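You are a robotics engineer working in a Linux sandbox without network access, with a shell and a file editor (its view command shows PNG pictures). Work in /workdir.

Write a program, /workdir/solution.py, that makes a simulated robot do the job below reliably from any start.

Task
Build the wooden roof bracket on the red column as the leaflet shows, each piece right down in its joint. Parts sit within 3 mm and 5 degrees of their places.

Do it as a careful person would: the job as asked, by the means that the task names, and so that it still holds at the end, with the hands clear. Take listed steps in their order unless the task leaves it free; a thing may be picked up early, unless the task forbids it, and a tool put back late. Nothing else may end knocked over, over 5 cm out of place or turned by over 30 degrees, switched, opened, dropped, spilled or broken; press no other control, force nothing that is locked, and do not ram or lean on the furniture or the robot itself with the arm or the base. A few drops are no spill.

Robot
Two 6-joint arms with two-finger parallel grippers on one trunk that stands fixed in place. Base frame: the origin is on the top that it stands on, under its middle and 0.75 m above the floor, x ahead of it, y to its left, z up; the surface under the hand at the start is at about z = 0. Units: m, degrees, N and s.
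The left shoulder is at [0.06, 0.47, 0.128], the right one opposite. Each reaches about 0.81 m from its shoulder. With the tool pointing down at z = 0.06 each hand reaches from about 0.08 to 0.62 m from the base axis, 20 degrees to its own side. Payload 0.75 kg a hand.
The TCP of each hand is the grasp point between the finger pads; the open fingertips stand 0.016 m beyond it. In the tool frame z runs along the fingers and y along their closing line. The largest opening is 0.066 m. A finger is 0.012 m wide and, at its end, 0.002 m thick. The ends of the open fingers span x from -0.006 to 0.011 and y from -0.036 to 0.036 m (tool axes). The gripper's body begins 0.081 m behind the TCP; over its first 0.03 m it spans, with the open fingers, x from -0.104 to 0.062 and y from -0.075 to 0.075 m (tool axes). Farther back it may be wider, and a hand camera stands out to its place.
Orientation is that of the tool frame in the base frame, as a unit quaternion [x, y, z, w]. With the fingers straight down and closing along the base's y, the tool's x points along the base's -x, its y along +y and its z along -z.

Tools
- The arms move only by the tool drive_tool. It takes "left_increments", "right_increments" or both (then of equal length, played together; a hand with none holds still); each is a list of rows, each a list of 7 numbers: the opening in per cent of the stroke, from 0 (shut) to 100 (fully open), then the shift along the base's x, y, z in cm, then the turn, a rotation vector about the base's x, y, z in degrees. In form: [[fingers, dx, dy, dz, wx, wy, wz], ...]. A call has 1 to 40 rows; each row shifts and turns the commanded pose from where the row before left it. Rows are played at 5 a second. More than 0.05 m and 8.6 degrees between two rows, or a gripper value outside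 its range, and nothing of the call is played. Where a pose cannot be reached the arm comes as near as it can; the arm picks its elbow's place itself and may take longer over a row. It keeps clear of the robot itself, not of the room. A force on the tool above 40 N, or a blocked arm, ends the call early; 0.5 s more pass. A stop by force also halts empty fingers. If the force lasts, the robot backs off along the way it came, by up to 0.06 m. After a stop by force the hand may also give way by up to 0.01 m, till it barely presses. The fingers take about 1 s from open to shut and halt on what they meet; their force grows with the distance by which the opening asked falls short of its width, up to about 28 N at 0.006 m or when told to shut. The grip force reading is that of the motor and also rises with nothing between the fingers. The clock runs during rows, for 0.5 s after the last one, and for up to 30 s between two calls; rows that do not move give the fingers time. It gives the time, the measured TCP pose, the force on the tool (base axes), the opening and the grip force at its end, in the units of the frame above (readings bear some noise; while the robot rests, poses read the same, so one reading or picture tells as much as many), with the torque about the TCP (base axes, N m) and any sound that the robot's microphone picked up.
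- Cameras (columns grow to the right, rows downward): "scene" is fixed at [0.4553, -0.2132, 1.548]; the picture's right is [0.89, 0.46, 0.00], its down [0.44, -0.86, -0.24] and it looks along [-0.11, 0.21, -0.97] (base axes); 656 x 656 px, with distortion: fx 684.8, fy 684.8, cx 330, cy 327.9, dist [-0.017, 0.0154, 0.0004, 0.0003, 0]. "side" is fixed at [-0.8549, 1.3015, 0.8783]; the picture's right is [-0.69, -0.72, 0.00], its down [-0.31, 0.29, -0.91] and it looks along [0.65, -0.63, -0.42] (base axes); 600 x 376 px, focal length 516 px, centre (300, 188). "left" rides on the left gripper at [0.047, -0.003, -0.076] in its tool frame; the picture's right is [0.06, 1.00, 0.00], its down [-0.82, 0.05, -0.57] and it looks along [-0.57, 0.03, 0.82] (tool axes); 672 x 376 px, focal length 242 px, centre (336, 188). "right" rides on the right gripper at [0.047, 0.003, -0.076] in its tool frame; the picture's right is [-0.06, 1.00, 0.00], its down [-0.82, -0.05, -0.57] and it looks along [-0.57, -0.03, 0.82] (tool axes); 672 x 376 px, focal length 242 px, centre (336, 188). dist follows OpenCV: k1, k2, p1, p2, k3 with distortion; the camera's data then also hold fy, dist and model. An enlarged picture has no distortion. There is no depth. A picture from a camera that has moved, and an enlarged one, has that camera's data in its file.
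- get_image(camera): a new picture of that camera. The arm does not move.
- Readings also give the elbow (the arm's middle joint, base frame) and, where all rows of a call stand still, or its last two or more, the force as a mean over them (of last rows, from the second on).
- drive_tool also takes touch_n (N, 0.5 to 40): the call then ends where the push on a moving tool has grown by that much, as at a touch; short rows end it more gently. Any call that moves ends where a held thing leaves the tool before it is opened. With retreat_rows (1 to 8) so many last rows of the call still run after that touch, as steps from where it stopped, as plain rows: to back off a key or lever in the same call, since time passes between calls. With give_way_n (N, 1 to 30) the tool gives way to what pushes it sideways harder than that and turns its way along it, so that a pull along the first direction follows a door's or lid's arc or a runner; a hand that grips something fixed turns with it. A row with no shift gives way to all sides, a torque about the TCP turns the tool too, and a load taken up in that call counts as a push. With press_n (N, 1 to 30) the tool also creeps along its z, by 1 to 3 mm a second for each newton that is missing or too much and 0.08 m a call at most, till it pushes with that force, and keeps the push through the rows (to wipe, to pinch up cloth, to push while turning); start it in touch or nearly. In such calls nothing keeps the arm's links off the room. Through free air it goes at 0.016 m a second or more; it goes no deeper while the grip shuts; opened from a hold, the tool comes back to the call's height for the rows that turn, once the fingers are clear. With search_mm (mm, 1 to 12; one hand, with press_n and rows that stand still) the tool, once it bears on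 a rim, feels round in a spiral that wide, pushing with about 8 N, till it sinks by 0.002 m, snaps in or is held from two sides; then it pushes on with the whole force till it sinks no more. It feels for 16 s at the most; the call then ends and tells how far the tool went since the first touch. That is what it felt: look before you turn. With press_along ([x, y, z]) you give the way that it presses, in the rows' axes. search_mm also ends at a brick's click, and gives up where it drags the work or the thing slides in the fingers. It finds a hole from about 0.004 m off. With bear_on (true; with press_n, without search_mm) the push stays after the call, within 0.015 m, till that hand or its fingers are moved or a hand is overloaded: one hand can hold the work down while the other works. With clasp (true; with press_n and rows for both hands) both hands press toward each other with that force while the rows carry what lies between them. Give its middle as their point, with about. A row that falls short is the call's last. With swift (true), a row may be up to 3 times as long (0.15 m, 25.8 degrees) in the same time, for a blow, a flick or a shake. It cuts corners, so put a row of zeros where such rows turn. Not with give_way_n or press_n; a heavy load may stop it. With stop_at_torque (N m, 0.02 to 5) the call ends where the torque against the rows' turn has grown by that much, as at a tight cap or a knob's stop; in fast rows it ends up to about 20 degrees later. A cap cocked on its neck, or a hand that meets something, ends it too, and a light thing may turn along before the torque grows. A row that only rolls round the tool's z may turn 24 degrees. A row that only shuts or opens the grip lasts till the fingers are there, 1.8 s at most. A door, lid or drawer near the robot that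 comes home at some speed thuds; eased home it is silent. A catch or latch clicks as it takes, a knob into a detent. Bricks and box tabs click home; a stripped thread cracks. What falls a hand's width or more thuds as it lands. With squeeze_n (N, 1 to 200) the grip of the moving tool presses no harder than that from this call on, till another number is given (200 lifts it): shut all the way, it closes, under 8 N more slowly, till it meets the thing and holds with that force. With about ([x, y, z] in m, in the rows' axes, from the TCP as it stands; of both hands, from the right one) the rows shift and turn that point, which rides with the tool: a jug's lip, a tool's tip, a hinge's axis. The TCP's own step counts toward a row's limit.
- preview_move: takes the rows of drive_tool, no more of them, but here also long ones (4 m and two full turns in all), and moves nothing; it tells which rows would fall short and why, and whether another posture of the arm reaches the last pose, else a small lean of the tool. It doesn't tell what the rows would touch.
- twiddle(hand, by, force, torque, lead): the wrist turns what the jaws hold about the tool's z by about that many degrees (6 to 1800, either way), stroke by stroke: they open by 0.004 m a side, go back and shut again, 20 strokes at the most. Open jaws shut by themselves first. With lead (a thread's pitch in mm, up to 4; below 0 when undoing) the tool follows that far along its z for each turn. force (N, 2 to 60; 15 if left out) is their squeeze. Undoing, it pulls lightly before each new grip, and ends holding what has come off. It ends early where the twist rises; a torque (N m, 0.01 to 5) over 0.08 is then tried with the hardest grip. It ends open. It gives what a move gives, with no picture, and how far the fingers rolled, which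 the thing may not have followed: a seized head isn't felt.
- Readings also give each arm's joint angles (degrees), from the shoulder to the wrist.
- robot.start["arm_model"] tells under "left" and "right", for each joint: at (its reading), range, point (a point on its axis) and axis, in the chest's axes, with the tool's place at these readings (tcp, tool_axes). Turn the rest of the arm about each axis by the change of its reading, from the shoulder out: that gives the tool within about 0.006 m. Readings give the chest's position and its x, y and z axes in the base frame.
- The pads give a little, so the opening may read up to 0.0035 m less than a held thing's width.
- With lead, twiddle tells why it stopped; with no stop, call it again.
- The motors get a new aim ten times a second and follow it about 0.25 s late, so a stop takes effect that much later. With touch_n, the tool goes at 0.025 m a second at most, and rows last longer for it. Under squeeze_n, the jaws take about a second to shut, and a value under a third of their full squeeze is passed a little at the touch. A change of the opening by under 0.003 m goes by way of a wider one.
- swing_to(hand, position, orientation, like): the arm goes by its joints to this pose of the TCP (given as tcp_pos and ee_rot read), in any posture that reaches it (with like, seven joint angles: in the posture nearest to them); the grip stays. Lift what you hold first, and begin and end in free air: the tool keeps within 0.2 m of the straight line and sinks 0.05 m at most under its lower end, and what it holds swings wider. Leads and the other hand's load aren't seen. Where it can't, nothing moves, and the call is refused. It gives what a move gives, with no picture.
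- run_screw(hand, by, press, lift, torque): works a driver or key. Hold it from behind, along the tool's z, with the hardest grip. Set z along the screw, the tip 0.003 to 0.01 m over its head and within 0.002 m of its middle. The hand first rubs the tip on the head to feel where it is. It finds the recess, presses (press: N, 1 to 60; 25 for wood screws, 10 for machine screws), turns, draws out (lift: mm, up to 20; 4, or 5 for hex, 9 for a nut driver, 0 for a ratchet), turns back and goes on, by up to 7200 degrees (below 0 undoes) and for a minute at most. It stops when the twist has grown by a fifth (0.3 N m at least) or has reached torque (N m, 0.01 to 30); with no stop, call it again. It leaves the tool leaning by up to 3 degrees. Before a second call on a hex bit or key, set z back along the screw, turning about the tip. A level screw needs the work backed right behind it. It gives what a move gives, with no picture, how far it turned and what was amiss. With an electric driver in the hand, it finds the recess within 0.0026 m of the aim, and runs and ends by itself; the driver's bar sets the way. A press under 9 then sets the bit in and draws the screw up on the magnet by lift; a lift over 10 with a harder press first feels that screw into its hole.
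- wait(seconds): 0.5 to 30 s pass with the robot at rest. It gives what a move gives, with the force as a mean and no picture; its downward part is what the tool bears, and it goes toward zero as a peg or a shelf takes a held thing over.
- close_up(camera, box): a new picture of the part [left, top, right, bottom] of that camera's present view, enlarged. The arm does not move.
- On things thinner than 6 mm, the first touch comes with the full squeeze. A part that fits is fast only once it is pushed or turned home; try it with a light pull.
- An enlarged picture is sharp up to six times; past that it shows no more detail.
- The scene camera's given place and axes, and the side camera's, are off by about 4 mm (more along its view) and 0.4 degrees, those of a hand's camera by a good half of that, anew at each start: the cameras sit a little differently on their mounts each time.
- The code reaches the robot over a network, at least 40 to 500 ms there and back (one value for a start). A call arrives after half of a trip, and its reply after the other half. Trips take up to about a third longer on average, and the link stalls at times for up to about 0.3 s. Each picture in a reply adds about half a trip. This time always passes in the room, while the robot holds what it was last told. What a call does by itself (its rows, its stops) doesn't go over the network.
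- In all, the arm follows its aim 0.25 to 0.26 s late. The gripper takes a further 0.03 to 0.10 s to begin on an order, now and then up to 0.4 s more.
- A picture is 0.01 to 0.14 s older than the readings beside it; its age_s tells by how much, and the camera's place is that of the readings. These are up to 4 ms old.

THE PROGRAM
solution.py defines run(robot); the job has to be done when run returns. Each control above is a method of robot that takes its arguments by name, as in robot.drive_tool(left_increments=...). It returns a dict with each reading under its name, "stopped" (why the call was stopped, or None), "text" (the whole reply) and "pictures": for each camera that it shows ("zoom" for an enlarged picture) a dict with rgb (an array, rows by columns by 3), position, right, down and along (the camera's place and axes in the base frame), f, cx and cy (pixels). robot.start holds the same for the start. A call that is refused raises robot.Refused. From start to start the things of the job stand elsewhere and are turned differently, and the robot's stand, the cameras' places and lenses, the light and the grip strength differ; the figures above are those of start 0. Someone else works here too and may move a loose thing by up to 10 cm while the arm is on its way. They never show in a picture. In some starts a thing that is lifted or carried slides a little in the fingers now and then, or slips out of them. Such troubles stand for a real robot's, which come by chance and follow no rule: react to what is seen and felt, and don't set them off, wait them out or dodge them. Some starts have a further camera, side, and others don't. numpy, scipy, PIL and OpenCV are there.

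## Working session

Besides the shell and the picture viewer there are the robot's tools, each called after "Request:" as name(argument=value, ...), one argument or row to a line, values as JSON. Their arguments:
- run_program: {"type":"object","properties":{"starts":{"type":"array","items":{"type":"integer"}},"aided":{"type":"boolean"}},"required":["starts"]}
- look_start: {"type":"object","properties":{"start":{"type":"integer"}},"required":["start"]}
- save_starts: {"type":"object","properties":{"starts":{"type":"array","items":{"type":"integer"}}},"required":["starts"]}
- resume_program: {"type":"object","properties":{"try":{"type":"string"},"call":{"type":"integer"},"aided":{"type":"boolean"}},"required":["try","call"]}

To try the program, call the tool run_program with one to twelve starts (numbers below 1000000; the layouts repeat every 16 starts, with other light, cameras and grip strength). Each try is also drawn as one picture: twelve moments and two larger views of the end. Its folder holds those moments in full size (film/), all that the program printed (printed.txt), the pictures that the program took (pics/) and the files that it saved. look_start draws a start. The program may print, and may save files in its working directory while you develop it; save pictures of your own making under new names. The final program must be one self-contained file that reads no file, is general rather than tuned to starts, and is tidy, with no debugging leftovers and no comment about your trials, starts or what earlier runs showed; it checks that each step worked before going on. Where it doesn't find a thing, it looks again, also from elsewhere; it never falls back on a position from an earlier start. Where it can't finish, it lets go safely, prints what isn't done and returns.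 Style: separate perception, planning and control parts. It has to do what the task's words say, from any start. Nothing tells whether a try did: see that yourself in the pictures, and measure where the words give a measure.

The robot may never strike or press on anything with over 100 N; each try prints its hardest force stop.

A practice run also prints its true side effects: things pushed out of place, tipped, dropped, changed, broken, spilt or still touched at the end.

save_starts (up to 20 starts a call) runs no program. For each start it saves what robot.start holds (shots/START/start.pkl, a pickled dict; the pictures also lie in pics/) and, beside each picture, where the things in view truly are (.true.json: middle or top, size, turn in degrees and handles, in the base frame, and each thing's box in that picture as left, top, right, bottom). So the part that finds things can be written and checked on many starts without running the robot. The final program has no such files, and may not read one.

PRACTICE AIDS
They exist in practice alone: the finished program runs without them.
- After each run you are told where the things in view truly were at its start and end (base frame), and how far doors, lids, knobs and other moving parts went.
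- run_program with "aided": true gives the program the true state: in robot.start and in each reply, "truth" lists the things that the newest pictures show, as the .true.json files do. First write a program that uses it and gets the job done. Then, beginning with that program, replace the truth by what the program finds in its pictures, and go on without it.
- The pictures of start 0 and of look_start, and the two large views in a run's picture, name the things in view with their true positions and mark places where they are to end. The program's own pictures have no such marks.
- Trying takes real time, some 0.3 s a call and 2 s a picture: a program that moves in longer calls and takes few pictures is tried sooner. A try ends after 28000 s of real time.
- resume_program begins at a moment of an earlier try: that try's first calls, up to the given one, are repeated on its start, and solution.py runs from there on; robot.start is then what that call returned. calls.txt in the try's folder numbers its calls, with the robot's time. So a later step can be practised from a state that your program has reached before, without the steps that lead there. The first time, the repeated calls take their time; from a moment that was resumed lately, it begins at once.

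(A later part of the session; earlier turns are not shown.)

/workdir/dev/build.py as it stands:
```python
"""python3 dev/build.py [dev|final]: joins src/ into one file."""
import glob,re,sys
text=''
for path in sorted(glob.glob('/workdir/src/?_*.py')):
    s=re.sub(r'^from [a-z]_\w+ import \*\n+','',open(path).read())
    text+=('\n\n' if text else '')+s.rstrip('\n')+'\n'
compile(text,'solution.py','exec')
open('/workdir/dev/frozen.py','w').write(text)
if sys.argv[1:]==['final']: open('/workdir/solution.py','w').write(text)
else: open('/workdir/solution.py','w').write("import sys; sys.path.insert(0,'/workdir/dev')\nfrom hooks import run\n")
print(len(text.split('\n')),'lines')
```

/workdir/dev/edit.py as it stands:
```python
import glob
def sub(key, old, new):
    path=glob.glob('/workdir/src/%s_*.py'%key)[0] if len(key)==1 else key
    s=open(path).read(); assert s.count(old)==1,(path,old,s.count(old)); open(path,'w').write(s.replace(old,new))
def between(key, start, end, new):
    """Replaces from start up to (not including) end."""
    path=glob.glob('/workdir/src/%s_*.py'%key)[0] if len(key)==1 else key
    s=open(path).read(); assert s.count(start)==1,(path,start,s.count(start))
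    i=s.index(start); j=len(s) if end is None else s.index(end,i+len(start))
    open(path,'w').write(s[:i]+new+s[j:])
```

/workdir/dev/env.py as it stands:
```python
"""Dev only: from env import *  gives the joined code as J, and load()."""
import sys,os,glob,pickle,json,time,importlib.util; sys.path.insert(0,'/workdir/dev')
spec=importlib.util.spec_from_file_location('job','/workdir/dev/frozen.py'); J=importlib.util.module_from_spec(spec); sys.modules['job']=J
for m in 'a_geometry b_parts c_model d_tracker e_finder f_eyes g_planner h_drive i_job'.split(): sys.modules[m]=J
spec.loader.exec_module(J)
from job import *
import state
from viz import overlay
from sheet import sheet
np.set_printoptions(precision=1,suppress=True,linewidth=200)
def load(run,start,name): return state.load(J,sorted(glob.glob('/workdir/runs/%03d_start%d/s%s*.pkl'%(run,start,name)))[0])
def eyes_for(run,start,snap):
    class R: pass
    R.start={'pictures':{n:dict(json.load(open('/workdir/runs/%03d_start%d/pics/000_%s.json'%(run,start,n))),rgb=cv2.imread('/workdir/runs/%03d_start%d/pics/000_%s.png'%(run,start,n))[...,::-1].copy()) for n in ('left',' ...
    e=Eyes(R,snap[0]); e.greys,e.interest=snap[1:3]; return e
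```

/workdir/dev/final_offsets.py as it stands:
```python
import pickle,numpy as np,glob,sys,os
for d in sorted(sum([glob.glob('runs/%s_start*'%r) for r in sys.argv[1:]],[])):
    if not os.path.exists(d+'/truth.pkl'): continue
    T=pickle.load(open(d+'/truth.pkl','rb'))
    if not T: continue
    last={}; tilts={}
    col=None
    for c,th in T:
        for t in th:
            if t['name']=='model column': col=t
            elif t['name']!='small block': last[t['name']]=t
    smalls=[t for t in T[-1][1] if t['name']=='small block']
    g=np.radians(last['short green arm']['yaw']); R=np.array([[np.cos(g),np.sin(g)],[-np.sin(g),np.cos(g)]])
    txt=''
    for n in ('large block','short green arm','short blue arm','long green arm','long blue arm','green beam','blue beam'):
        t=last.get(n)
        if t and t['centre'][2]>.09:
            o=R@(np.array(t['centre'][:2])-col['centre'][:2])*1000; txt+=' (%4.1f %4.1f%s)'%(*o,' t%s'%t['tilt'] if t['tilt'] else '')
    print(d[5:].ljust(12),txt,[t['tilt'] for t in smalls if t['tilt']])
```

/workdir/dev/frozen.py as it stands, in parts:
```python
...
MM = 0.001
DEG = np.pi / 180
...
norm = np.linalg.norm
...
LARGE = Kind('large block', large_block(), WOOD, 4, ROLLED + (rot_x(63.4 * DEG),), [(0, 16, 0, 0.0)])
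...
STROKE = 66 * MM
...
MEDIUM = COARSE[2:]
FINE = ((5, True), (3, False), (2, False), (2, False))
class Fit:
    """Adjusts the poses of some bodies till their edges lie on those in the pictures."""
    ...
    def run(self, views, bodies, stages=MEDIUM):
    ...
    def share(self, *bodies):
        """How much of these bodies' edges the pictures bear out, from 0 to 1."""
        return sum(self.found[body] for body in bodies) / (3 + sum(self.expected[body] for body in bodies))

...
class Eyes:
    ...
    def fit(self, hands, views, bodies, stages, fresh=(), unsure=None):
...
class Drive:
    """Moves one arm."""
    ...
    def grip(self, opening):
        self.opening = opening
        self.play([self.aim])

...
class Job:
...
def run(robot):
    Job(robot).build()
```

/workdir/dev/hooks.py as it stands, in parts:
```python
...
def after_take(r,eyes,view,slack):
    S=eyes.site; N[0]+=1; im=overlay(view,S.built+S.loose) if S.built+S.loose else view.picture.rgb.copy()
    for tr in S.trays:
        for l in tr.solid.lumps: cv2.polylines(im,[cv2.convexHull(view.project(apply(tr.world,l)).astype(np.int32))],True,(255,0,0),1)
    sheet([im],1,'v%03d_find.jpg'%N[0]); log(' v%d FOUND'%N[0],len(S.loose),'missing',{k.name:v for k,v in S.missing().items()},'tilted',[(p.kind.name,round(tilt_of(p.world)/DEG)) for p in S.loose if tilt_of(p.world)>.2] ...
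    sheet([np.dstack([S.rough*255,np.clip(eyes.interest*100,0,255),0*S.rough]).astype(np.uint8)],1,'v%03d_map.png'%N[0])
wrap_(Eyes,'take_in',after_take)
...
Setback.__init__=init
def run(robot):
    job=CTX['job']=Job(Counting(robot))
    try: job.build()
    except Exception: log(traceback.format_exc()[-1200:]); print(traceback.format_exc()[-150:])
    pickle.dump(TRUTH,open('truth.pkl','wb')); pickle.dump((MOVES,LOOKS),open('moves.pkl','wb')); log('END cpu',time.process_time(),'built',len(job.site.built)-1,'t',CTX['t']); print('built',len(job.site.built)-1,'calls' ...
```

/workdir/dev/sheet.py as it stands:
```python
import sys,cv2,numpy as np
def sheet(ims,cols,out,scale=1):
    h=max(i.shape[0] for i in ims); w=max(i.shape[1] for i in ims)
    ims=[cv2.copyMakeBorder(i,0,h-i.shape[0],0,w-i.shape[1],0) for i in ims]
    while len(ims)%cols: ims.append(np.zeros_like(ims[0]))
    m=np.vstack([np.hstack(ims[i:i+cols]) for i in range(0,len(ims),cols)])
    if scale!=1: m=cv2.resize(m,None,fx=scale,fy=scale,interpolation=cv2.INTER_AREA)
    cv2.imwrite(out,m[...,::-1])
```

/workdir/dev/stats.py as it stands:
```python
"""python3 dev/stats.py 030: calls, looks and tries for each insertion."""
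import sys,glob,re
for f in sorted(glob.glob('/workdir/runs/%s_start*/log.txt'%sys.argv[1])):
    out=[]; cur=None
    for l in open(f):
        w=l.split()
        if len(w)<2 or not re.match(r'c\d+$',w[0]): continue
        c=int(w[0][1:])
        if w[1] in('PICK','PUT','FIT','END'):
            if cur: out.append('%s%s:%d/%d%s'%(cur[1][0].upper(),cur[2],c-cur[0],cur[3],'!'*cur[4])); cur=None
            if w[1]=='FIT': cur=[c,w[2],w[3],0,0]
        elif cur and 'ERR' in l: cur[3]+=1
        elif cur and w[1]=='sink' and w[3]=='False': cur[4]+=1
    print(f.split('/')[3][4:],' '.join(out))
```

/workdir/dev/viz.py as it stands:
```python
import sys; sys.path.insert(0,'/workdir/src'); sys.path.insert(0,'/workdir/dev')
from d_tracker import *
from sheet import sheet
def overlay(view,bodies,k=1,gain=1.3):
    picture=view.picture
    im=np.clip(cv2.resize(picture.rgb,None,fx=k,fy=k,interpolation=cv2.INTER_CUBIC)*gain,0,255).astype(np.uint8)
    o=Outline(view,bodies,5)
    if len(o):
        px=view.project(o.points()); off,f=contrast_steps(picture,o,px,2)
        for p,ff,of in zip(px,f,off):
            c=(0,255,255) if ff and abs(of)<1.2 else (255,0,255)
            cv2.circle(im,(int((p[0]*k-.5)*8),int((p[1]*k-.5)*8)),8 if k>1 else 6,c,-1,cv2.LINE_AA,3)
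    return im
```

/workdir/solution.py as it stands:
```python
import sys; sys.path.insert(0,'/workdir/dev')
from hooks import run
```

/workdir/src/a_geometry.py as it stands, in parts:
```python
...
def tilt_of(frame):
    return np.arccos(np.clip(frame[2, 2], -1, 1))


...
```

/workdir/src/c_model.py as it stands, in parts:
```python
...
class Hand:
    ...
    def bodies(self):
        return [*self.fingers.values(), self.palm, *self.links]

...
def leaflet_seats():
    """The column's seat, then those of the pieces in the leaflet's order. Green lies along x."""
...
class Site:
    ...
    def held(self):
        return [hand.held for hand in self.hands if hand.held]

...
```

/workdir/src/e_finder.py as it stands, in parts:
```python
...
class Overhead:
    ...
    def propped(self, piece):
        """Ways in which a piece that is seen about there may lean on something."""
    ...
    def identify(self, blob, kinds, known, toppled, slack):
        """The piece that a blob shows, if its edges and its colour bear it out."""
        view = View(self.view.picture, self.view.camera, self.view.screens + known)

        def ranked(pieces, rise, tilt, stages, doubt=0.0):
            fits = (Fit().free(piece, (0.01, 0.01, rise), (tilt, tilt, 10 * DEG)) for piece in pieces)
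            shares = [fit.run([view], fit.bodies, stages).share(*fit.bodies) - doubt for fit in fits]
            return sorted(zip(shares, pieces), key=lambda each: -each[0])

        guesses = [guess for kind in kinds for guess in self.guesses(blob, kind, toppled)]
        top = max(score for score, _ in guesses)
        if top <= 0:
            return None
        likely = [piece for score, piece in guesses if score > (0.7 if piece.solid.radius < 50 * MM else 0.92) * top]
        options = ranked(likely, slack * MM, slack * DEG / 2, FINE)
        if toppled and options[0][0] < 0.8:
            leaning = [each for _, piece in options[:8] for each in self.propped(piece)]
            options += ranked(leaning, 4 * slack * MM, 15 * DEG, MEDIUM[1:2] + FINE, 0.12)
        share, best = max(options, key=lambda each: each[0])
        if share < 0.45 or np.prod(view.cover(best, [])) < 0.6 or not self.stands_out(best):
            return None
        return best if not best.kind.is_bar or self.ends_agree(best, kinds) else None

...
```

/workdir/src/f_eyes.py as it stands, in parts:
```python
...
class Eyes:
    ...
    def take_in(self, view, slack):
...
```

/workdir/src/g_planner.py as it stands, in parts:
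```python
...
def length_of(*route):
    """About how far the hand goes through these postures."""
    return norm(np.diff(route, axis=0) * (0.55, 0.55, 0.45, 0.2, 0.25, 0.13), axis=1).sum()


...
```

View /tmp/a.png

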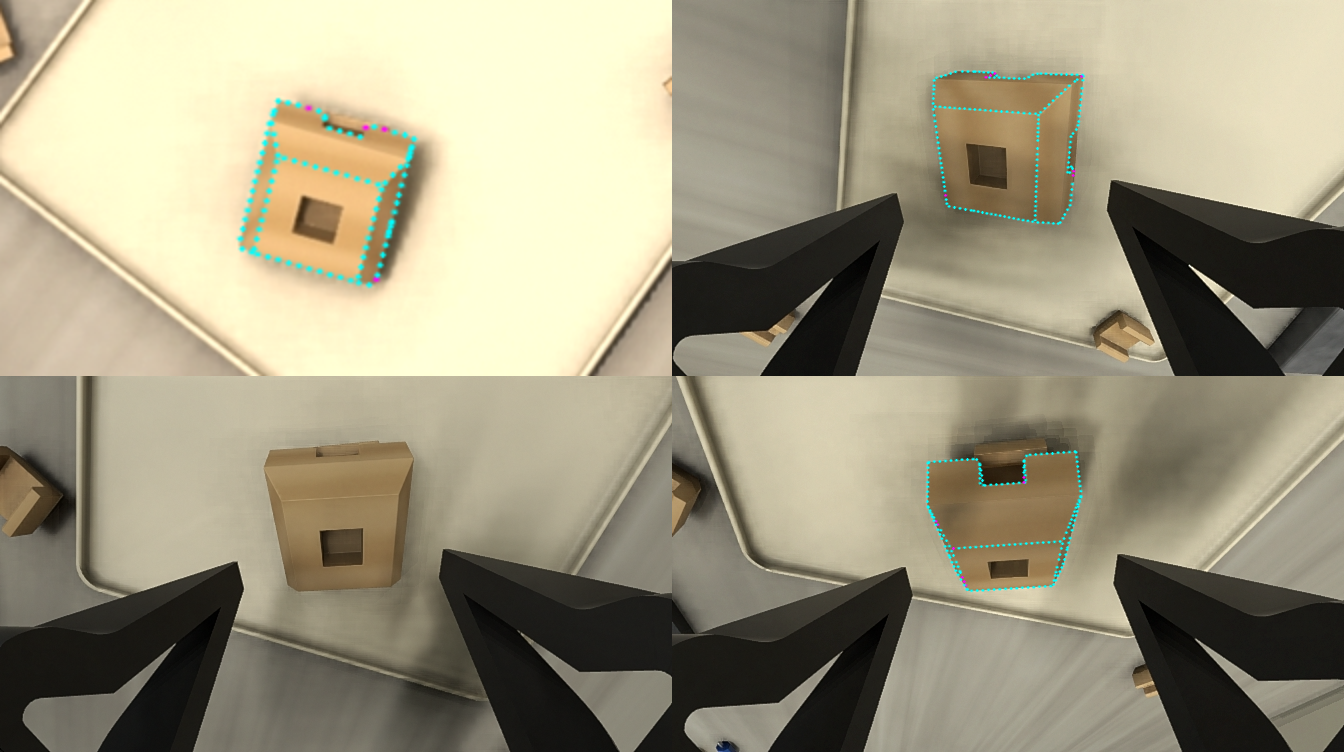

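```bash
cd /workdir; cat > /tmp/t7.py <<'EOF'
import sys; sys.path.insert(0,'/workdir/dev')
from env import *
def fix(S):
    for a,b in zip(S.seats,leaflet_seats()): a.play=b.play
res=[]
for name in ['%04d_shotr'%c for c in (45,52,59,66,73,80,87,94,101,108,115,122)]:
    try: snap=load(32,42,name)
    except IndexError: continue
    S=snap[0]; fix(S); e=eyes_for(32,42,snap); e.disturbed=True
    view=snap[4]; S.loose=[p for p in S.loose if p.kind is not LARGE and norm(p.middle-[.335,-.32,.014])>.02]
    log=[]; run=Fit.run
    def r(self,views,bodies,stages=MEDIUM):
        t0=tilt_of(bodies[0].world)/DEG; run(self,views,bodies,stages); log.append((len(stages),round(self.share(*bodies),2),bodies[0].kind.name[0],round(t0),round(tilt_of(bodies[0].world)/DEG))); return self
    Fit.run=r; e.take_in(view,4.0); Fit.run=run
    near=[p for p in S.loose if norm(p.middle-[.34,-.33,.02])<.05]
    print(name,[(p.kind.name,round(tilt_of(p.world)/DEG)) for p in near],len(log),sorted([l[1:] for l in log if l[0]==4],reverse=True)[:8],'|',sorted([l[1:] for l in log if l[0]>4],reverse=True)[:4])
EOF
python3 /tmp/t7.py
```

```text
0045_shotr [('large block', 156)] 130 [(0.38, 'l', 180, 179), (0.38, 'l', 180, 178), (0.35, 'l', 180, 177), (0.34, 'l', 180, 178), (0.31, 'l', 180, 178), (0.3, 'l', 180, 178), (0.3, 'l', 180, 176), (0.27, 'l', 180, 180)] | [(0.95, 'l', 157, 156), (0.92, 'l', 178, 156), (0.9, 'l', 177, 156), (0.89, 'l', 178, 157)]
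0052_shotr [('large block', 158)] 100 [(0.49, 'l', 180, 180), (0.47, 'l', 180, 179), (0.44, 'l', 180, 179), (0.43, 'l', 180, 178), (0.4, 'l', 180, 179), (0.4, 'l', 180, 178), (0.39, 'l', 180, 179), (0.38, 'l', 180, 179)] | [(0.92, 'l', 159, 158), (0.9, 'l', 159, 158), (0.9, 'l', 157, 158), (0.9, 'l', 157, 158)]
0059_shotr [] 118 [(0.36, 'l', 180, 178), (0.35, 'l', 180, 179), (0.35, 'l', 180, 179), (0.35, 'l', 180, 179), (0.35, 'l', 180, 179), (0.35, 'l', 180, 178), (0.35, 'l', 180, 178), (0.34, 'l', 180, 178)] | [(0.41, 'l', 158, 162), (0.41, 'l', 156, 165), (0.4, 'l', 158, 161), (0.4, 'l', 156, 160)]
0066_shotr [('large block', 158)] 117 [(0.4, 'l', 180, 177), (0.39, 'l', 180, 180), (0.39, 'l', 180, 179), (0.39, 'l', 180, 179), (0.39, 'l', 180, 178), (0.38, 'l', 180, 179), (0.38, 'l', 180, 179), (0.38, 'l', 180, 177)] | [(0.95, 'l', 179, 158), (0.95, 'l', 179, 158), (0.95, 'l', 155, 158), (0.94, 'l', 180, 157)]
0073_shotr [('large block', 158)] 101 [(0.46, 'l', 180, 178), (0.44, 'l', 180, 180), (0.44, 'l', 180, 179), (0.44, 'l', 180, 178), (0.44, 'l', 180, 178), (0.43, 'l', 180, 179), (0.4, 'l', 180, 178), (0.36, 'l', 180, 179)] | [(0.95, 'l', 154, 158), (0.94, 'l', 158, 158), (0.94, 'l', 153, 158), (0.94, 'l', 153, 158)]
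0080_shotr [('large block', 157)] 123 [(0.33, 'l', 180, 176), (0.3, 'l', 180, 175), (0.28, 'l', 180, 178), (0.28, 'l', 180, 177), (0.27, 'l', 180, 180), (0.24, 'l', 180, 177), (0.23, 'l', 180, 179), (0.23, 'l', 180, 176)] | [(0.94, 'l', 177, 157), (0.94, 'l', 159, 157), (0.94, 'l', 159, 157), (0.63, 'l', 178, 161)]
0087_shotr [('large block', 154)] 106 [(0.44, 'l', 180, 179), (0.42, 'l', 180, 178), (0.33, 'l', 180, 179), (0.3, 'l', 180, 179), (0.29, 'l', 180, 179), (0.28, 'l', 180, 180), (0.27, 'l', 180, 179), (0.27, 'l', 180, 179)] | [(0.94, 'l', 154, 154), (0.53, 'l', 178, 159), (0.52, 'l', 179, 159), (0.5, 'l', 155, 159)]
0094_shotr [('large block', 157)] 120 [(0.41, 'l', 180, 178), (0.38, 'l', 180, 179), (0.38, 'l', 180, 178), (0.36, 'l', 180, 179), (0.35, 'l', 180, 178), (0.34, 'l', 180, 178), (0.34, 'l', 180, 177), (0.34, 'l', 180, 177)] | [(0.96, 'l', 179, 157), (0.96, 'l', 160, 156), (0.96, 'l', 158, 156), (0.96, 'l', 156, 157)]
0101_shotr [('large block', 154)] 114 [(0.41, 'l', 180, 179), (0.36, 'l', 180, 179), (0.34, 'l', 180, 177), (0.33, 'l', 180, 178), (0.31, 'l', 180, 179), (0.31, 'l', 180, 177), (0.3, 'l', 180, 179), (0.3, 'l', 180, 179)] | [(0.93, 'l', 156, 154), (0.93, 'l', 155, 154), (0.93, 'l', 152, 154), (0.57, 'l', 179, 160)]
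0108_shotr [('large block', 157)] 146 [(0.35, 'l', 180, 179), (0.35, 'l', 180, 177), (0.33, 'l', 180, 178), (0.29, 'l', 180, 179), (0.29, 'l', 180, 179), (0.27, 'l', 180, 178), (0.26, 'l', 180, 178), (0.25, 'l', 180, 178)] | [(0.93, 'l', 155, 157), (0.93, 'l', 153, 157), (0.88, 'l', 160, 157), (0.59, 'l', 159, 163)]
0115_shotr [('large block', 155)] 98 [(0.49, 'l', 180, 179), (0.49, 'l', 180, 179), (0.48, 'l', 180, 179), (0.47, 'l', 180, 179), (0.45, 'l', 180, 180), (0.45, 'l', 180, 179), (0.43, 'l', 180, 179), (0.43, 'l', 180, 179)] | [(0.97, 'l', 158, 155), (0.97, 'l', 156, 155), (0.97, 'l', 155, 155), (0.96, 'l', 156, 155)]
0122_shotr [] 140 [(0.32, 'l', 180, 177), (0.27, 'l', 180, 178), (0.27, 'l', 180, 178), (0.27, 'l', 180, 178), (0.26, 'l', 180, 179), (0.26, 'l', 180, 179), (0.26, 'l', 180, 179), (0.26, 'l', 180, 176)] | [(0.35, 'l', 157, 166), (0.33, 'l', 178, 173), (0.32, 'l', 178, 177), (0.32, 'l', 154, 160)]
```

```bash
cd /workdir; cat > /tmp/e7.py <<'EOF'
import sys; sys.path.insert(0,'/workdir/dev')
from edit import *
between('e',"        options = ranked(likely, slack * MM","        if share < 0.45 or",'''        options = ranked(likely, slack * MM, slack * DEG / 2, FINE)
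        share, best = options[0]
        for count in (7, 3) if toppled else ():
            if share < 0.75:
                leaning = [each for _, piece in options[:count] for each in self.propped(piece)]
                options = ranked(leaning, 4 * slack * MM, 15 * DEG, MEDIUM[:2] + FINE)
                share, best = max((share, best), (options[0][0] - 0.12, options[0][1]), key=lambda each: each[0])
''')
sub('e',"def ranked(pieces, rise, tilt, stages, doubt=0.0):","def ranked(pieces, rise, tilt, stages):")
sub('e',".share(*fit.bodies) - doubt for",".share(*fit.bodies) for")
sub('/workdir/dev/hooks.py',"def run(robot):\n",'''START=int(os.getcwd().rsplit('start',1)[1]) if 'start' in os.getcwd() else 0
if 500<=START<1000:
    RND=np.random.default_rng(START); _follow=Drive.follow; _travel=Job.travel
    def travel(j,h,*a,**k):
        CTX['drop']=bool(h.held) and RND.random()<.28
        try: return _travel(j,h,*a,**k)
        finally: CTX['drop']=False
    def follow(d,path,stride=.03):
        if CTX.get('drop') and d.hand.held:
            route=[d.hand.joints,*path]; ls=np.cumsum([0]+[length_of(a,b) for a,b in zip(route,route[1:])]); at=RND.uniform(.02,.85)*ls[-1]; i=np.searchsorted(ls,at)
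            _follow(d,route[1:i]+[route[i-1]+(route[i]-route[i-1])*(at-ls[i-1])/(ls[i]-ls[i-1])],stride)
            log('CHAOS drop',d.hand.held.kind.name,d.hand.held.middle*1000); CTX['drop']=False; CTX['dropped']=d.hand.held.kind.name
            d.grip(STROKE); d.grip(0.0)
        _follow(d,path,stride)
    Job.travel=travel; Drive.follow=follow
def run(robot):
''')
sub('/workdir/dev/hooks.py',"if tilt_of(p.world)>.2])\n","if tilt_of(p.world)>.1],'TRUE',[(t['name'],np.round(np.array(t['centre'])*1000).astype(int).tolist(),t['tilt']) for t in CTX.get('truth',[]) if t.get('tilt',0)>5 or (t['centre'][2]>.025 and t['centre'][2]<.1 and 'col' not in t['name'])])\n")
EOF
python3 /tmp/e7.py; python3 dev/build.py; sed -i 's/l\[0\]>4\],reverse=True)\[:4\]/l[0]>4],reverse=True)[:2]/; s/==4\],reverse=True)\[:8\]/==4],reverse=True)[:1]/' /tmp/t7.py; time python3 /tmp/t7.py; timeout 300 python3 dev/test_plan.py 10
```

```text
2449 lines
0045_shotr [('large block', 156)] 123 [(0.38, 'l', 180, 179)] | [(0.95, 'l', 179, 156), (0.95, 'l', 178, 156)]
0052_shotr [('large block', 158)] 93 [(0.49, 'l', 180, 180)] | [(0.91, 'l', 156, 158), (0.9, 'l', 159, 158)]
0059_shotr [('large block', 154)] 111 [(0.36, 'l', 180, 178)] | [(0.94, 'l', 179, 154), (0.94, 'l', 178, 154)]
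0066_shotr [('large block', 157)] 110 [(0.4, 'l', 180, 177)] | [(0.94, 'l', 180, 157), (0.94, 'l', 179, 157)]
0073_shotr [('large block', 158)] 94 [(0.46, 'l', 180, 178)] | [(0.94, 'l', 180, 158), (0.94, 'l', 178, 158)]
0080_shotr [('large block', 157)] 116 [(0.33, 'l', 180, 176)] | [(0.95, 'l', 179, 157), (0.95, 'l', 177, 157)]
0087_shotr [('large block', 154)] 99 [(0.44, 'l', 180, 179)] | [(0.94, 'l', 179, 154), (0.93, 'l', 178, 154)]
0094_shotr [('large block', 156)] 113 [(0.41, 'l', 180, 178)] | [(0.96, 'l', 179, 156), (0.96, 'l', 177, 156)]
0101_shotr [('large block', 154)] 107 [(0.41, 'l', 180, 179)] | [(0.94, 'l', 178, 154), (0.94, 'l', 160, 154)]
0108_shotr [('large block', 157)] 139 [(0.35, 'l', 180, 179)] | [(0.93, 'l', 179, 157), (0.93, 'l', 178, 157)]
0115_shotr [('large block', 155)] 91 [(0.49, 'l', 180, 179)] | [(0.97, 'l', 156, 155), (0.97, 'l', 155, 155)]
0122_shotr [] 154 [(0.32, 'l', 180, 177)] | [(0.48, 'l', 125, 130), (0.42, 'l', 153, 151)]
start 10 15 missing {}
   R0/3(3.3) L10/-41(3.9) L40/-46(5.9) R0/3(3.2) L10/2(3.2) R10/2(3.6) R10/2(3.3) L20/-23(4.0) R-12/0X>L0/-20>R10/-21(3.8) R0/3(3.1) R30/-1(4.0) R-24/6(4.4) h16R0/3(4.4) L20/-28(4.2) L0/-52>R10/-26(3.6) 22s
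real	0m27.765s
user	0m27.623s
sys	0m0.293s
```

Request:
run_program(
  starts=[512,513,514,517],
  aided=true,
)

```text
start 512: the program ran to its end; ended at 288 s after 161 calls; force stops 0; side effects: none; picture: runs/034_start512/film.png
truly, at the start (base frame, m): model column middle [0.341, 0.118, 0.047], turned -89.0 degrees; large block middle [0.597, -0.267, 0.017], turned -62.0 degrees; short green arm middle [0.337, 0.46, 0.018], turned 171.0 degrees; short blue arm middle [0.463, 0.146, 0.014], turned 93.0 degrees; small block middle [0.446, -0.214, 0.014], turned -179.0 degrees; small block middle [0.175, -0.175, 0.01], turned -100.0 degrees; small block middle [0.24, -0.269, 0.014], turned 109.0 degrees; small block middle [0.275, -0.002, 0.01], turned -119.0 degrees; long green arm middle [0.338, 0.36, 0.018], turned -1.0 degrees; long blue arm middle [0.411, 0.62, 0.014], turned 179.0 degrees; small block middle [0.065, -0.271, 0.01], turned -74.0 degrees; small block middle [0.362, -0.116, 0.014], turned 115.0 degrees; small block middle [0.166, 0.131, 0.01], turned 30.0 degrees; small block middle [0.324, -0.384, 0.01], turned -44.0 degrees; green beam middle [0.336, 0.268, 0.015], turned -1.0 degrees; blue beam middle [0.339, 0.406, 0.015], turned -1.0 degrees
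truly, at the end (base frame, m): model column middle [0.341, 0.118, 0.047], turned -89.0 degrees; large block middle [0.34, 0.118, 0.102], turned 1.0 degrees; short green arm middle [0.34, 0.119, 0.12], turned 91.0 degrees; short blue arm middle [0.453, 0.191, 0.008], turned 44.0 degrees; small block middle [0.446, -0.214, 0.014], turned -179.0 degrees; small block middle [0.175, -0.175, 0.01], turned -100.0 degrees; small block middle [0.24, -0.269, 0.014], turned 109.0 degrees; small block middle [0.275, -0.002, 0.01], turned -119.0 degrees; long green arm middle [0.338, 0.36, 0.018], turned -1.0 degrees; long blue arm middle [0.411, 0.62, 0.014], turned 179.0 degrees; small block middle [0.065, -0.271, 0.01], turned -74.0 degrees; small block middle [0.362, -0.116, 0.014], turned 115.0 degrees; small block middle [0.166, 0.131, 0.01], turned 30.0 degrees; small block middle [0.324, -0.384, 0.01], turned -44.0 degrees; green beam middle [0.336, 0.268, 0.015], turned -1.0 degrees; blue beam middle [0.339, 0.406, 0.015], turned -1.0 degrees
Setback: the right arm was stopped: stopped in row 8 (right hand): the held thing left the tool; the commanded pose is now the measured one.
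Setback: the large block has slipped out.
Setback: the large block has slipped out.
Setback: the short blue arm has slipped out.
Setback: no short blue arm can be reached.
Setback: no short blue arm can be reached.
Setback: no short blue arm can be reached.
Setback: no short blue arm can be reached.
Setback: no short blue arm can be reached.
Setback: no short blue arm can be reached.
Setback: no short blue arm can be reached.
Setback: no short blue arm can be reached.
Setback: no short blue arm can be reached.
Setback: no short blue arm can be reached.
Setback: no short blue arm can be reached.
Setback: no short blue arm can be reached.
Setback: no short blue arm can be reached.
Setback: no short blue arm can be reached.
Setback: no short blue arm can be reached.
Setback: no short blue arm can be reached.
Setback: no short blue arm can be reached.
Setback: no short blue arm can be reached.
Setback: no short blue arm can be reached.
Not in place: short blue arm, small block, small block, small block, small block, long green arm, long blue arm, small block, small block, small block, small block, green beam, blue beam
built 2 calls 161 real s 353

start 513: the program ran to its end; ended at 1221 s after 748 calls; force stops 0; side effects: none; picture: runs/034_start513/film.png
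truly, at the start (base frame, m): model column middle [0.293, 0.042, 0.047], turned -156.0 degrees; large block middle [0.338, -0.24, 0.021], turned 130.0 degrees; short green arm middle [0.278, 0.408, 0.018], turned 1.0 degrees; short blue arm middle [0.281, 0.27, 0.018], turned 1.0 degrees; small block middle [0.352, -0.316, 0.014], turned 149.0 degrees; small block middle [0.248, -0.42, 0.01], turned 19.0 degrees; small block middle [0.335, 0.156, 0.01], turned 176.0 degrees; small block middle [0.488, -0.275, 0.01], turned 173.0 degrees; long green arm middle [0.28, 0.316, 0.018], turned 1.0 degrees; long blue arm middle [0.356, 0.571, 0.014], turned 171.0 degrees; small block middle [0.168, 0.017, 0.01], turned -50.0 degrees; small block middle [0.476, -0.389, 0.01], turned 179.0 degrees; small block middle [0.045, -0.305, 0.01], turned -102.0 degrees; small block middle [0.094, -0.189, 0.01], turned 172.0 degrees; green beam middle [0.282, 0.224, 0.015], turned 1.0 degrees; blue beam middle [0.287, 0.361, 0.015], turned 1.0 degrees
truly, at the end (base frame, m): model column middle [0.293, 0.042, 0.047], turned -156.0 degrees; large block middle [0.293, 0.042, 0.102], turned 113.0 degrees; short green arm middle [0.293, 0.042, 0.12], turned -67.0 degrees; short blue arm middle [0.293, 0.042, 0.12], turned 23.0 degrees; small block middle [0.34, 0.062, 0.138], turned -157.0 degrees; small block middle [0.328, -0.04, 0.172], turned 113.0 degrees; small block middle [0.273, 0.089, 0.138], turned -67.0 degrees; small block middle [0.257, 0.124, 0.172], turned -67.0 degrees; long green arm middle [0.293, 0.042, 0.154], turned -67.0 degrees; long blue arm middle [0.293, 0.042, 0.154], turned -157.0 degrees; small block middle [0.313, -0.005, 0.138], turned -67.0 degrees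; small block middle [0.211, 0.007, 0.172], turned 23.0 degrees; small block middle [0.374, 0.077, 0.172], turned -157.0 degrees; small block middle [0.246, 0.022, 0.138], turned 23.0 degrees; green beam middle [0.292, 0.042, 0.185], turned -67.0 degrees; blue beam middle [0.292, 0.042, 0.185], turned 23.0 degrees
Setback: the small block has slipped out.
Setback: the small block has slipped out.
Setback: the left arm was stopped: stopped in row 9 (left hand): the held thing left the tool; the commanded pose is now the measured one.
Setback: the small block has slipped out.
Setback: the small block has slipped out.
Setback: the small block has slipped out.
The bracket is built.
built 15 calls 748 real s 1972

start 514: the program ran to its end; ended at 720 s after 563 calls; force stops 0; side effects: none; picture: runs/034_start514/film.png
truly, at the start (base frame, m): model column middle [0.328, -0.041, 0.047], turned -94.0 degrees; large block middle [0.28, -0.224, 0.021], turned -122.0 degrees; short green arm middle [0.355, 0.364, 0.018], turned 0.0 degrees; short blue arm middle [0.359, 0.521, 0.014], turned -171.0 degrees; small block middle [0.167, -0.266, 0.01], turned 51.0 degrees; small block middle [0.444, -0.443, 0.01], turned -156.0 degrees; small block middle [0.541, -0.299, 0.01], turned 70.0 degrees; small block middle [0.06, -0.083, 0.01], turned 154.0 degrees; long green arm middle [0.345, 0.218, 0.018], turned 2.0 degrees; long blue arm middle [0.355, 0.41, 0.018], turned 0.0 degrees; small block middle [0.49, -0.362, 0.01], turned -112.0 degrees; small block middle [0.439, -0.217, 0.014], turned 130.0 degrees; small block middle [0.386, -0.277, 0.014], turned 48.0 degrees; small block middle [0.431, -0.124, 0.01], turned -172.0 degrees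; green beam middle [0.187, 0.135, 0.011], turned -20.0 degrees; blue beam middle [0.355, 0.318, 0.015], turned 0.0 degrees
truly, at the end (base frame, m): model column middle [0.328, -0.041, 0.047], turned -94.0 degrees; large block middle [0.328, -0.042, 0.102], turned -94.0 degrees; short green arm middle [0.328, -0.042, 0.12], turned -94.0 degrees; short blue arm middle [0.328, -0.042, 0.12], turned 176.0 degrees; small block middle [0.378, -0.046, 0.138], turned -4.0 degrees; small block middle [0.416, -0.049, 0.172], turned -4.0 degrees; small block middle [0.322, -0.131, 0.172], turned 86.0 degrees; small block middle [0.277, -0.038, 0.138], turned -4.0 degrees; long green arm middle [0.327, -0.042, 0.154], turned -93.0 degrees; long blue arm middle [0.327, -0.042, 0.154], turned -4.0 degrees; small block middle [0.239, -0.036, 0.172], turned 176.0 degrees; small block middle [0.333, 0.046, 0.172], turned 87.0 degrees; small block middle [0.331, 0.009, 0.138], turned 87.0 degrees; small block middle [0.324, -0.092, 0.138], turned -94.0 degrees; green beam middle [0.327, -0.043, 0.185], turned -94.0 degrees; blue beam middle [0.328, -0.042, 0.185], turned -4.0 degrees
Setback: the small block has slipped out.
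The bracket is built.
built 15 calls 563 real s 1075

start 517: the program ran to its end; ended at 1506 s after 877 calls; force stops 0; side effects: none; picture: runs/034_start517/film.png
truly, at the start (base frame, m): model column middle [0.342, -0.006, 0.047], turned -87.0 degrees; large block middle [0.142, -0.091, 0.017], turned -147.0 degrees; short green arm middle [0.423, 0.265, 0.018], turned 161.0 degrees; short blue arm middle [0.289, 0.116, 0.014], turned -167.0 degrees; small block middle [0.336, -0.307, 0.014], turned 61.0 degrees; small block middle [0.126, -0.176, 0.01], turned 45.0 degrees; small block middle [0.547, -0.352, 0.01], turned 56.0 degrees; small block middle [0.516, -0.269, 0.01], turned 9.0 degrees; long green arm middle [0.375, 0.521, 0.014], turned -178.0 degrees; long blue arm middle [0.355, 0.41, 0.018], turned 0.0 degrees; small block middle [0.357, -0.12, 0.01], turned 109.0 degrees; small block middle [0.318, -0.225, 0.014], turned 135.0 degrees; small block middle [0.205, -0.418, 0.01], turned -175.0 degrees; small block middle [0.456, -0.024, 0.01], turned -146.0 degrees; green beam middle [0.165, 0.211, 0.011], turned -79.0 degrees; blue beam middle [0.361, 0.358, 0.015], turned 173.0 degrees
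truly, at the end (base frame, m): model column middle [0.342, -0.006, 0.047], turned -87.0 degrees; large block middle [0.342, -0.006, 0.102], turned -177.0 degrees; short green arm middle [0.342, -0.006, 0.12], turned 92.0 degrees; short blue arm middle [0.342, -0.006, 0.12], turned 3.0 degrees; small block middle [0.34, 0.045, 0.138], turned 93.0 degrees; small block middle [0.393, -0.004, 0.138], turned 3.0 degrees; small block middle [0.338, 0.083, 0.172], turned 93.0 degrees; small block middle [0.431, -0.001, 0.172], turned 3.0 degrees; long green arm middle [0.342, -0.006, 0.154], turned 93.0 degrees; long blue arm middle [0.343, -0.006, 0.154], turned -177.0 degrees; small block middle [0.345, -0.056, 0.138], turned 92.0 degrees; small block middle [0.254, -0.009, 0.172], turned 3.0 degrees; small block middle [0.292, -0.008, 0.138], turned 3.0 degrees; small block middle [0.346, -0.094, 0.172], turned -87.0 degrees; green beam middle [0.342, -0.006, 0.185], turned -87.0 degrees; blue beam middle [0.342, -0.005, 0.185], turned -177.0 degrees
Setback: the short blue arm has slipped out.
Setback: the small block has slipped out.
Setback: the small block has slipped out.
Setback: the small block has slipped out.
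Setback: the long blue arm has slipped out.
Setback: the right arm has not got to where it was sent.
Setback: the right arm was stopped: stopped in row 5 (right hand): the held thing left the tool; the commanded pose is now the measured one.
Setback: the long blue arm has slipped out.
Setback: the small block has slipped out.
Setback: the small block is not where it was.
Setback: the small block is not where it was.
The bracket is built.
built 15 calls 877 real s 2367
```

```bash
cd /workdir; python3 dev/stats.py 034; python3 dev/final_offsets.py 034; for s in 512 513 517; do echo == $s; grep -E "CHAOS|SETBACK|PUT|HAND|FOUND|PICK" runs/034_start$s/log.txt | grep -A4 -E "CHAOS|stopped" | cut -c1-190 | head -60; done
```

```text
start512 R1:10/0 R1:12/0 R1:12/0 R1:22/4 L2:19/4 L3:16/0
start513 R1:28/4 L2:22/4 L3:32/6 L4:22/4 L5:15/0 L5:12/0 L5:21/4 R6:23/4 R7:28/4 L8:12/0 L8:21/4 L9:38/7! R10:44/7 R11:21/4 R12:15/0 R12:21/0 L12:30/7 R13:27/5 L14:27/5 L15:35/7
start514 R1:19/4 L2:25/4 L3:44/9 R4:20/4 R5:27/4 R6:16/4 R7:17/4 L8:20/4 L9:32/6 R10:22/4 R11:20/4 R12:27/5 R13:15/0 R13:28/5 L14:37/5 L15:43/7!
start517 R1:31/5 L2:40/5 L3:18/0 R3:37/6 R4:15/0 R4:18/4 R5:15/0 R5:55/6 R6:15/0 R6:29/4 R7:24/5 L8:28/4 L9:13/0 R9:39/7 R10:15/0 R10:22/4 R11:28/4 R12:28/4 R13:17/4 L14:35/5 L15:49/7
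034_start512  ( 0.0  1.0) ( 1.0  1.0) []
034_start513  ( 0.0  0.0) ( 0.0  0.0) ( 0.0  0.0) ( 0.0  0.0) ( 0.0  0.0) (-0.4 -0.9) (-0.4 -0.9) []
034_start514  ( 1.0  0.1) ( 1.0  0.1) ( 1.0  0.1) ( 1.1 -0.9) ( 1.1 -0.9) ( 2.1 -0.9) ( 1.0  0.1 t1) []
034_start517  ( 0.0  0.0) ( 0.0  0.0) ( 0.0  0.0) ( 0.0  0.0) (-0.0 -1.0) ( 0.0  0.0) ( 1.0 -0.0) []
== 512
c22 SETBACK the right arm was stopped: stopped in row 8 (right hand): the held thing left the tool; the commanded pose is now the measured one
c31 v5 FOUND 15 missing {} tilted [] TRUE []
c31 PICK right large block [627.5 -290.5 16.5] cost 4.3 tool z [28.6 0. -49.6] pad [0. 0. 16.] manner 0 t 52
c42 CHAOS drop large block [613.6 -294.2 177.1]
c44 SETBACK the large block has slipped out
c53 v9 FOUND 15 missing {} tilted [] TRUE []
c53 PICK right large block [613.1 -292.8 16.5] cost 4.3 tool z [28.6 0. -49.6] pad [0. 0. 16.] manner 0 t 90
c64 CHAOS drop large block [592.5 -298.2 195.2]
c66 SETBACK the large block has slipped out
c75 v13 FOUND 15 missing {} tilted [] TRUE []
c75 PICK right large block [629.7 -314.2 16.5] cost 4.3 tool z [28.6 0. -49.6] pad [0. 0. 16.] manner 0 t 126
c106 PICK left short green arm [330.1 449.1 18. ] cost 3.6 tool z [ 9.9 0. -56.4] pad [-43. 0. 12.] manner 0 t 174
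--
c144 CHAOS drop short blue arm [426.6 124.2 170.4]
c146 SETBACK the short blue arm has slipped out
c159 v33 FOUND 13 missing {} tilted [('short blue arm', 91)] TRUE [('short blue arm', [453, 191, 8], 90)]
c159 PICK none
c159 SETBACK no short blue arm can be reached
== 513
c161 CHAOS drop small block [317.1 136. 172. ]
c163 SETBACK the small block has slipped out
c175 v39 FOUND 11 missing {} tilted [] TRUE []
c175 PICK left small block [349.8 145.5 10. ] cost 2.4 tool z [19.6 0. -53.8] pad [0. 0. 13.5] manner 0 t 261
c184 CHAOS drop small block [339.8 158. 169.5]
c186 SETBACK the small block has slipped out
c195 v43 FOUND 11 missing {} tilted [] TRUE []
c195 PICK left small block [391.2 121.2 10. ] cost 2.5 tool z [19.6 0. -53.8] pad [0. 0. 13.5] manner 0 t 300
c225 PICK right small block [350.8 -318.5 14. ] cost 3.8 tool z [28.6 0. -49.6] pad [0. 0. 13.5] manner 0 t 357
--
c304 SETBACK the left arm was stopped: stopped in row 9 (left hand): the held thing left the tool; the commanded pose is now the measured one
c314 v71 FOUND 8 missing {} tilted [] TRUE []
c314 PICK left long green arm [228.5 311.7 18. ] cost 3.5 tool z [ 9.9 0. -56.4] pad [-23. 0. 12.] manner 0 t 494
c343 PICK left long blue arm [351.8 569. 14.5] cost 3.8 tool z [ 9.9 0. -56.4] pad [-23. 0. 12.] manner 0 t 544
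c390 PICK right small block [246. -421.5 10. ] cost 3.3 tool z [ 0. 0. -57.3] pad [0. 0. 13.5] manner 0 t 605
--
c484 CHAOS drop small block [396.5 -3.6 346.3]
c486 SETBACK the small block has slipped out
c498 v113 FOUND 4 missing {} tilted [('small block', 180)] TRUE [('small block', [407, 60, 10], 180)]
c498 PICK right small block [ 43.8 -308.7 10. ] cost 5.7 tool z [28.6 0. -49.6] pad [0. 0. 13.5] manner 0 t 773
c507 PUT right
c508 CHAOS drop small block [ 49.1 -254.8 50.6]
c510 SETBACK the small block has slipped out
c520 v117 FOUND 4 missing {} tilted [('small block', 180)] TRUE [('small block', [407, 60, 10], 180)]
c520 PICK right small block [ 58. -248.7 10. ] cost 4.5 tool z [36.8 0. -43.9] pad [0. 0. 13.5] manner 0 t 820
c532 CHAOS drop small block [352.9 24.6 370.2]
c534 SETBACK the small block has slipped out
c545 v121 FOUND 3 missing {'small block': 1} tilted [('small block', 180)] TRUE [('small block', [407, 60, 10], 180)]
c548 v123 FOUND 3 missing {'small block': 1} tilted [('small block', 180)] TRUE [('small block', [407, 60, 10], 180)]
c548 v124 FOUND 3 missing {'small block': 1} tilted [('small block', 180)] TRUE [('small block', [407, 60, 10], 180)]
== 517
c111 CHAOS drop short blue arm [290.6 140.1 125.2]
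c113 SETBACK the short blue arm has slipped out
c125 v23 FOUND 12 missing {'short blue arm': 1} tilted [] TRUE [('short blue arm', [299, 130, 15], 76)]
c128 v25 FOUND 13 missing {} tilted [('short blue arm', 77)] TRUE [('short blue arm', [299, 130, 15], 76)]
c128 v26 FOUND 13 missing {} tilted [('short blue arm', 77)] TRUE [('short blue arm', [299, 130, 15], 76)]
--
c198 CHAOS drop small block [360.2 -132.9 106.2]
c200 SETBACK the small block has slipped out
c212 v44 FOUND 12 missing {} tilted [] TRUE []
c212 PICK right small block [360.7 -131.9 10. ] cost 2.6 tool z [19.6 0. -53.8] pad [0. 0. 13.5] manner 0 t 362
c240 PICK right small block [316. -219.6 14. ] cost 3.4 tool z [19.6 0. -53.8] pad [0. 0. 13.5] manner 0 t 423
c249 CHAOS drop small block [351.4 -178.9 159.2]
c251 SETBACK the small block has slipped out
c263 v56 FOUND 11 missing {} tilted [('small block', 179)] TRUE [('small block', [351, -183, 17], 23)]
c263 PICK right small block [334.1 -302.1 14. ] cost 3.6 tool z [19.6 0. -53.8] pad [0. 0. 13.5] manner 0 t 466
c328 PICK right small block [122.3 -170.6 10. ] cost 3.6 tool z [19.6 0. -53.8] pad [0. 0. 13.5] manner 0 t 564
c337 CHAOS drop small block [181.3 -93.2 134.3]
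c339 SETBACK the small block has slipped out
c351 v70 FOUND 10 missing {} tilted [('small block', 171)] TRUE [('small block', [351, -183, 17], 23)]
c351 PICK right small block [180.2 -86.5 10. ] cost 3.1 tool z [19.6 0. -53.8] pad [0. 0. 13.5] manner 0 t 606
c390 PICK right small block [202.2 -412.6 10. ] cost 3.4 tool z [-11.9 0. -56. ] pad [0. 0. 13.5] manner 0 t 677
--
c471 CHAOS drop long blue arm [415. 323.1 144.9]
c473 SETBACK the long blue arm has slipped out
c483 v99 FOUND 7 missing {} tilted [('small block', 171), ('long blue arm', 90)] TRUE [('long blue arm', [415, 311, 16], 90), ('small block', [351, -183, 17], 23)]
c483 PICK right small block [454. -19.3 10. ] cost 10.5 tool z [-0. -11.9 -56. ] pad [0. 0. 11.5] manner 0 t 829
c499 SETBACK the right arm has not got to where it was sent
--
c501 SETBACK the right arm was stopped: stopped in row 5 (right hand): the held thing left the tool; the commanded pose is now the measured one
c513 v102 FOUND 7 missing {} tilted [('small block', 171), ('long blue arm', 90)] TRUE [('long blue arm', [415, 311, 16], 90), ('small block', [351, -183, 17], 23)]
c513 PICK left long blue arm [414.9 320.2 11. ] cost 12.4 tool z [ 0. -57.3 -0. ] pad [23. 3.5 11. ] manner 1 t 889
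c523 HANDOVER left [212. 7.7 333. ] cost 2.4 pad [-23. 0. 12.] z [19.6 0. -53.8]
c524 CHAOS drop long blue arm [384.2 213. 200.5]
c526 SETBACK the long blue arm has slipped out
c535 v106 FOUND 7 missing {} tilted [('small block', 171), ('long blue arm', 89)] TRUE [('long blue arm', [413, 224, 16], 89), ('small block', [351, -183, 17], 23)]
c535 PICK left long blue arm [412.2 231.6 12.3] cost 10.0 tool z [ 0. -57.3 0. ] pad [23. 3.5 11. ] manner 0 t 944
c544 HANDOVER left [212.9 -62.2 293.5] cost 2.3 pad [-23. 0. 12.] z [19.6 0. -53.8]
--
c608 CHAOS drop small block [409.9 -140.8 176.5]
c610 SETBACK the small block has slipped out
c622 v125 FOUND 6 missing {} tilted [('small block', 171)] TRUE [('small block', [351, -183, 17], 23)]
c622 PICK right small block [417.6 -134.8 10. ] cost 3.0 tool z [19.6 0. -53.8] pad [0. 0. 13.5] manner 0 t 1098
c655 PICK right small block [542.1 -345.2 10. ] cost 4.1 tool z [28.6 0. -49.6] pad [0. 0. 13.5] manner 0 t 1161
```

```bash
cd /workdir; wc -l src/*.py; cat dev/build.py; ls runs | tail -5
```

```text
   233 src/a_geometry.py
   147 src/b_parts.py
   297 src/c_model.py
   285 src/d_tracker.py
   253 src/e_finder.py
   218 src/f_eyes.py
   467 src/g_planner.py
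   178 src/h_drive.py
   370 src/i_job.py
  2448 total
"""python3 dev/build.py [dev|final]: joins src/ into one file."""
import glob,re,sys
text=''
for path in sorted(glob.glob('/workdir/src/?_*.py')):
    s=re.sub(r'^from [a-z]_\w+ import \*\n+','',open(path).read())
    text+=('\n\n' if text else '')+s.rstrip('\n')+'\n'
compile(text,'solution.py','exec')
open('/workdir/dev/frozen.py','w').write(text)
if sys.argv[1:]==['final']: open('/workdir/solution.py','w').write(text)
else: open('/workdir/solution.py','w').write("import sys; sys.path.insert(0,'/workdir/dev')\nfrom hooks import run\n")
print(len(text.split('\n')),'lines')
033_start35
034_start512
034_start513
034_start514
034_start517
```

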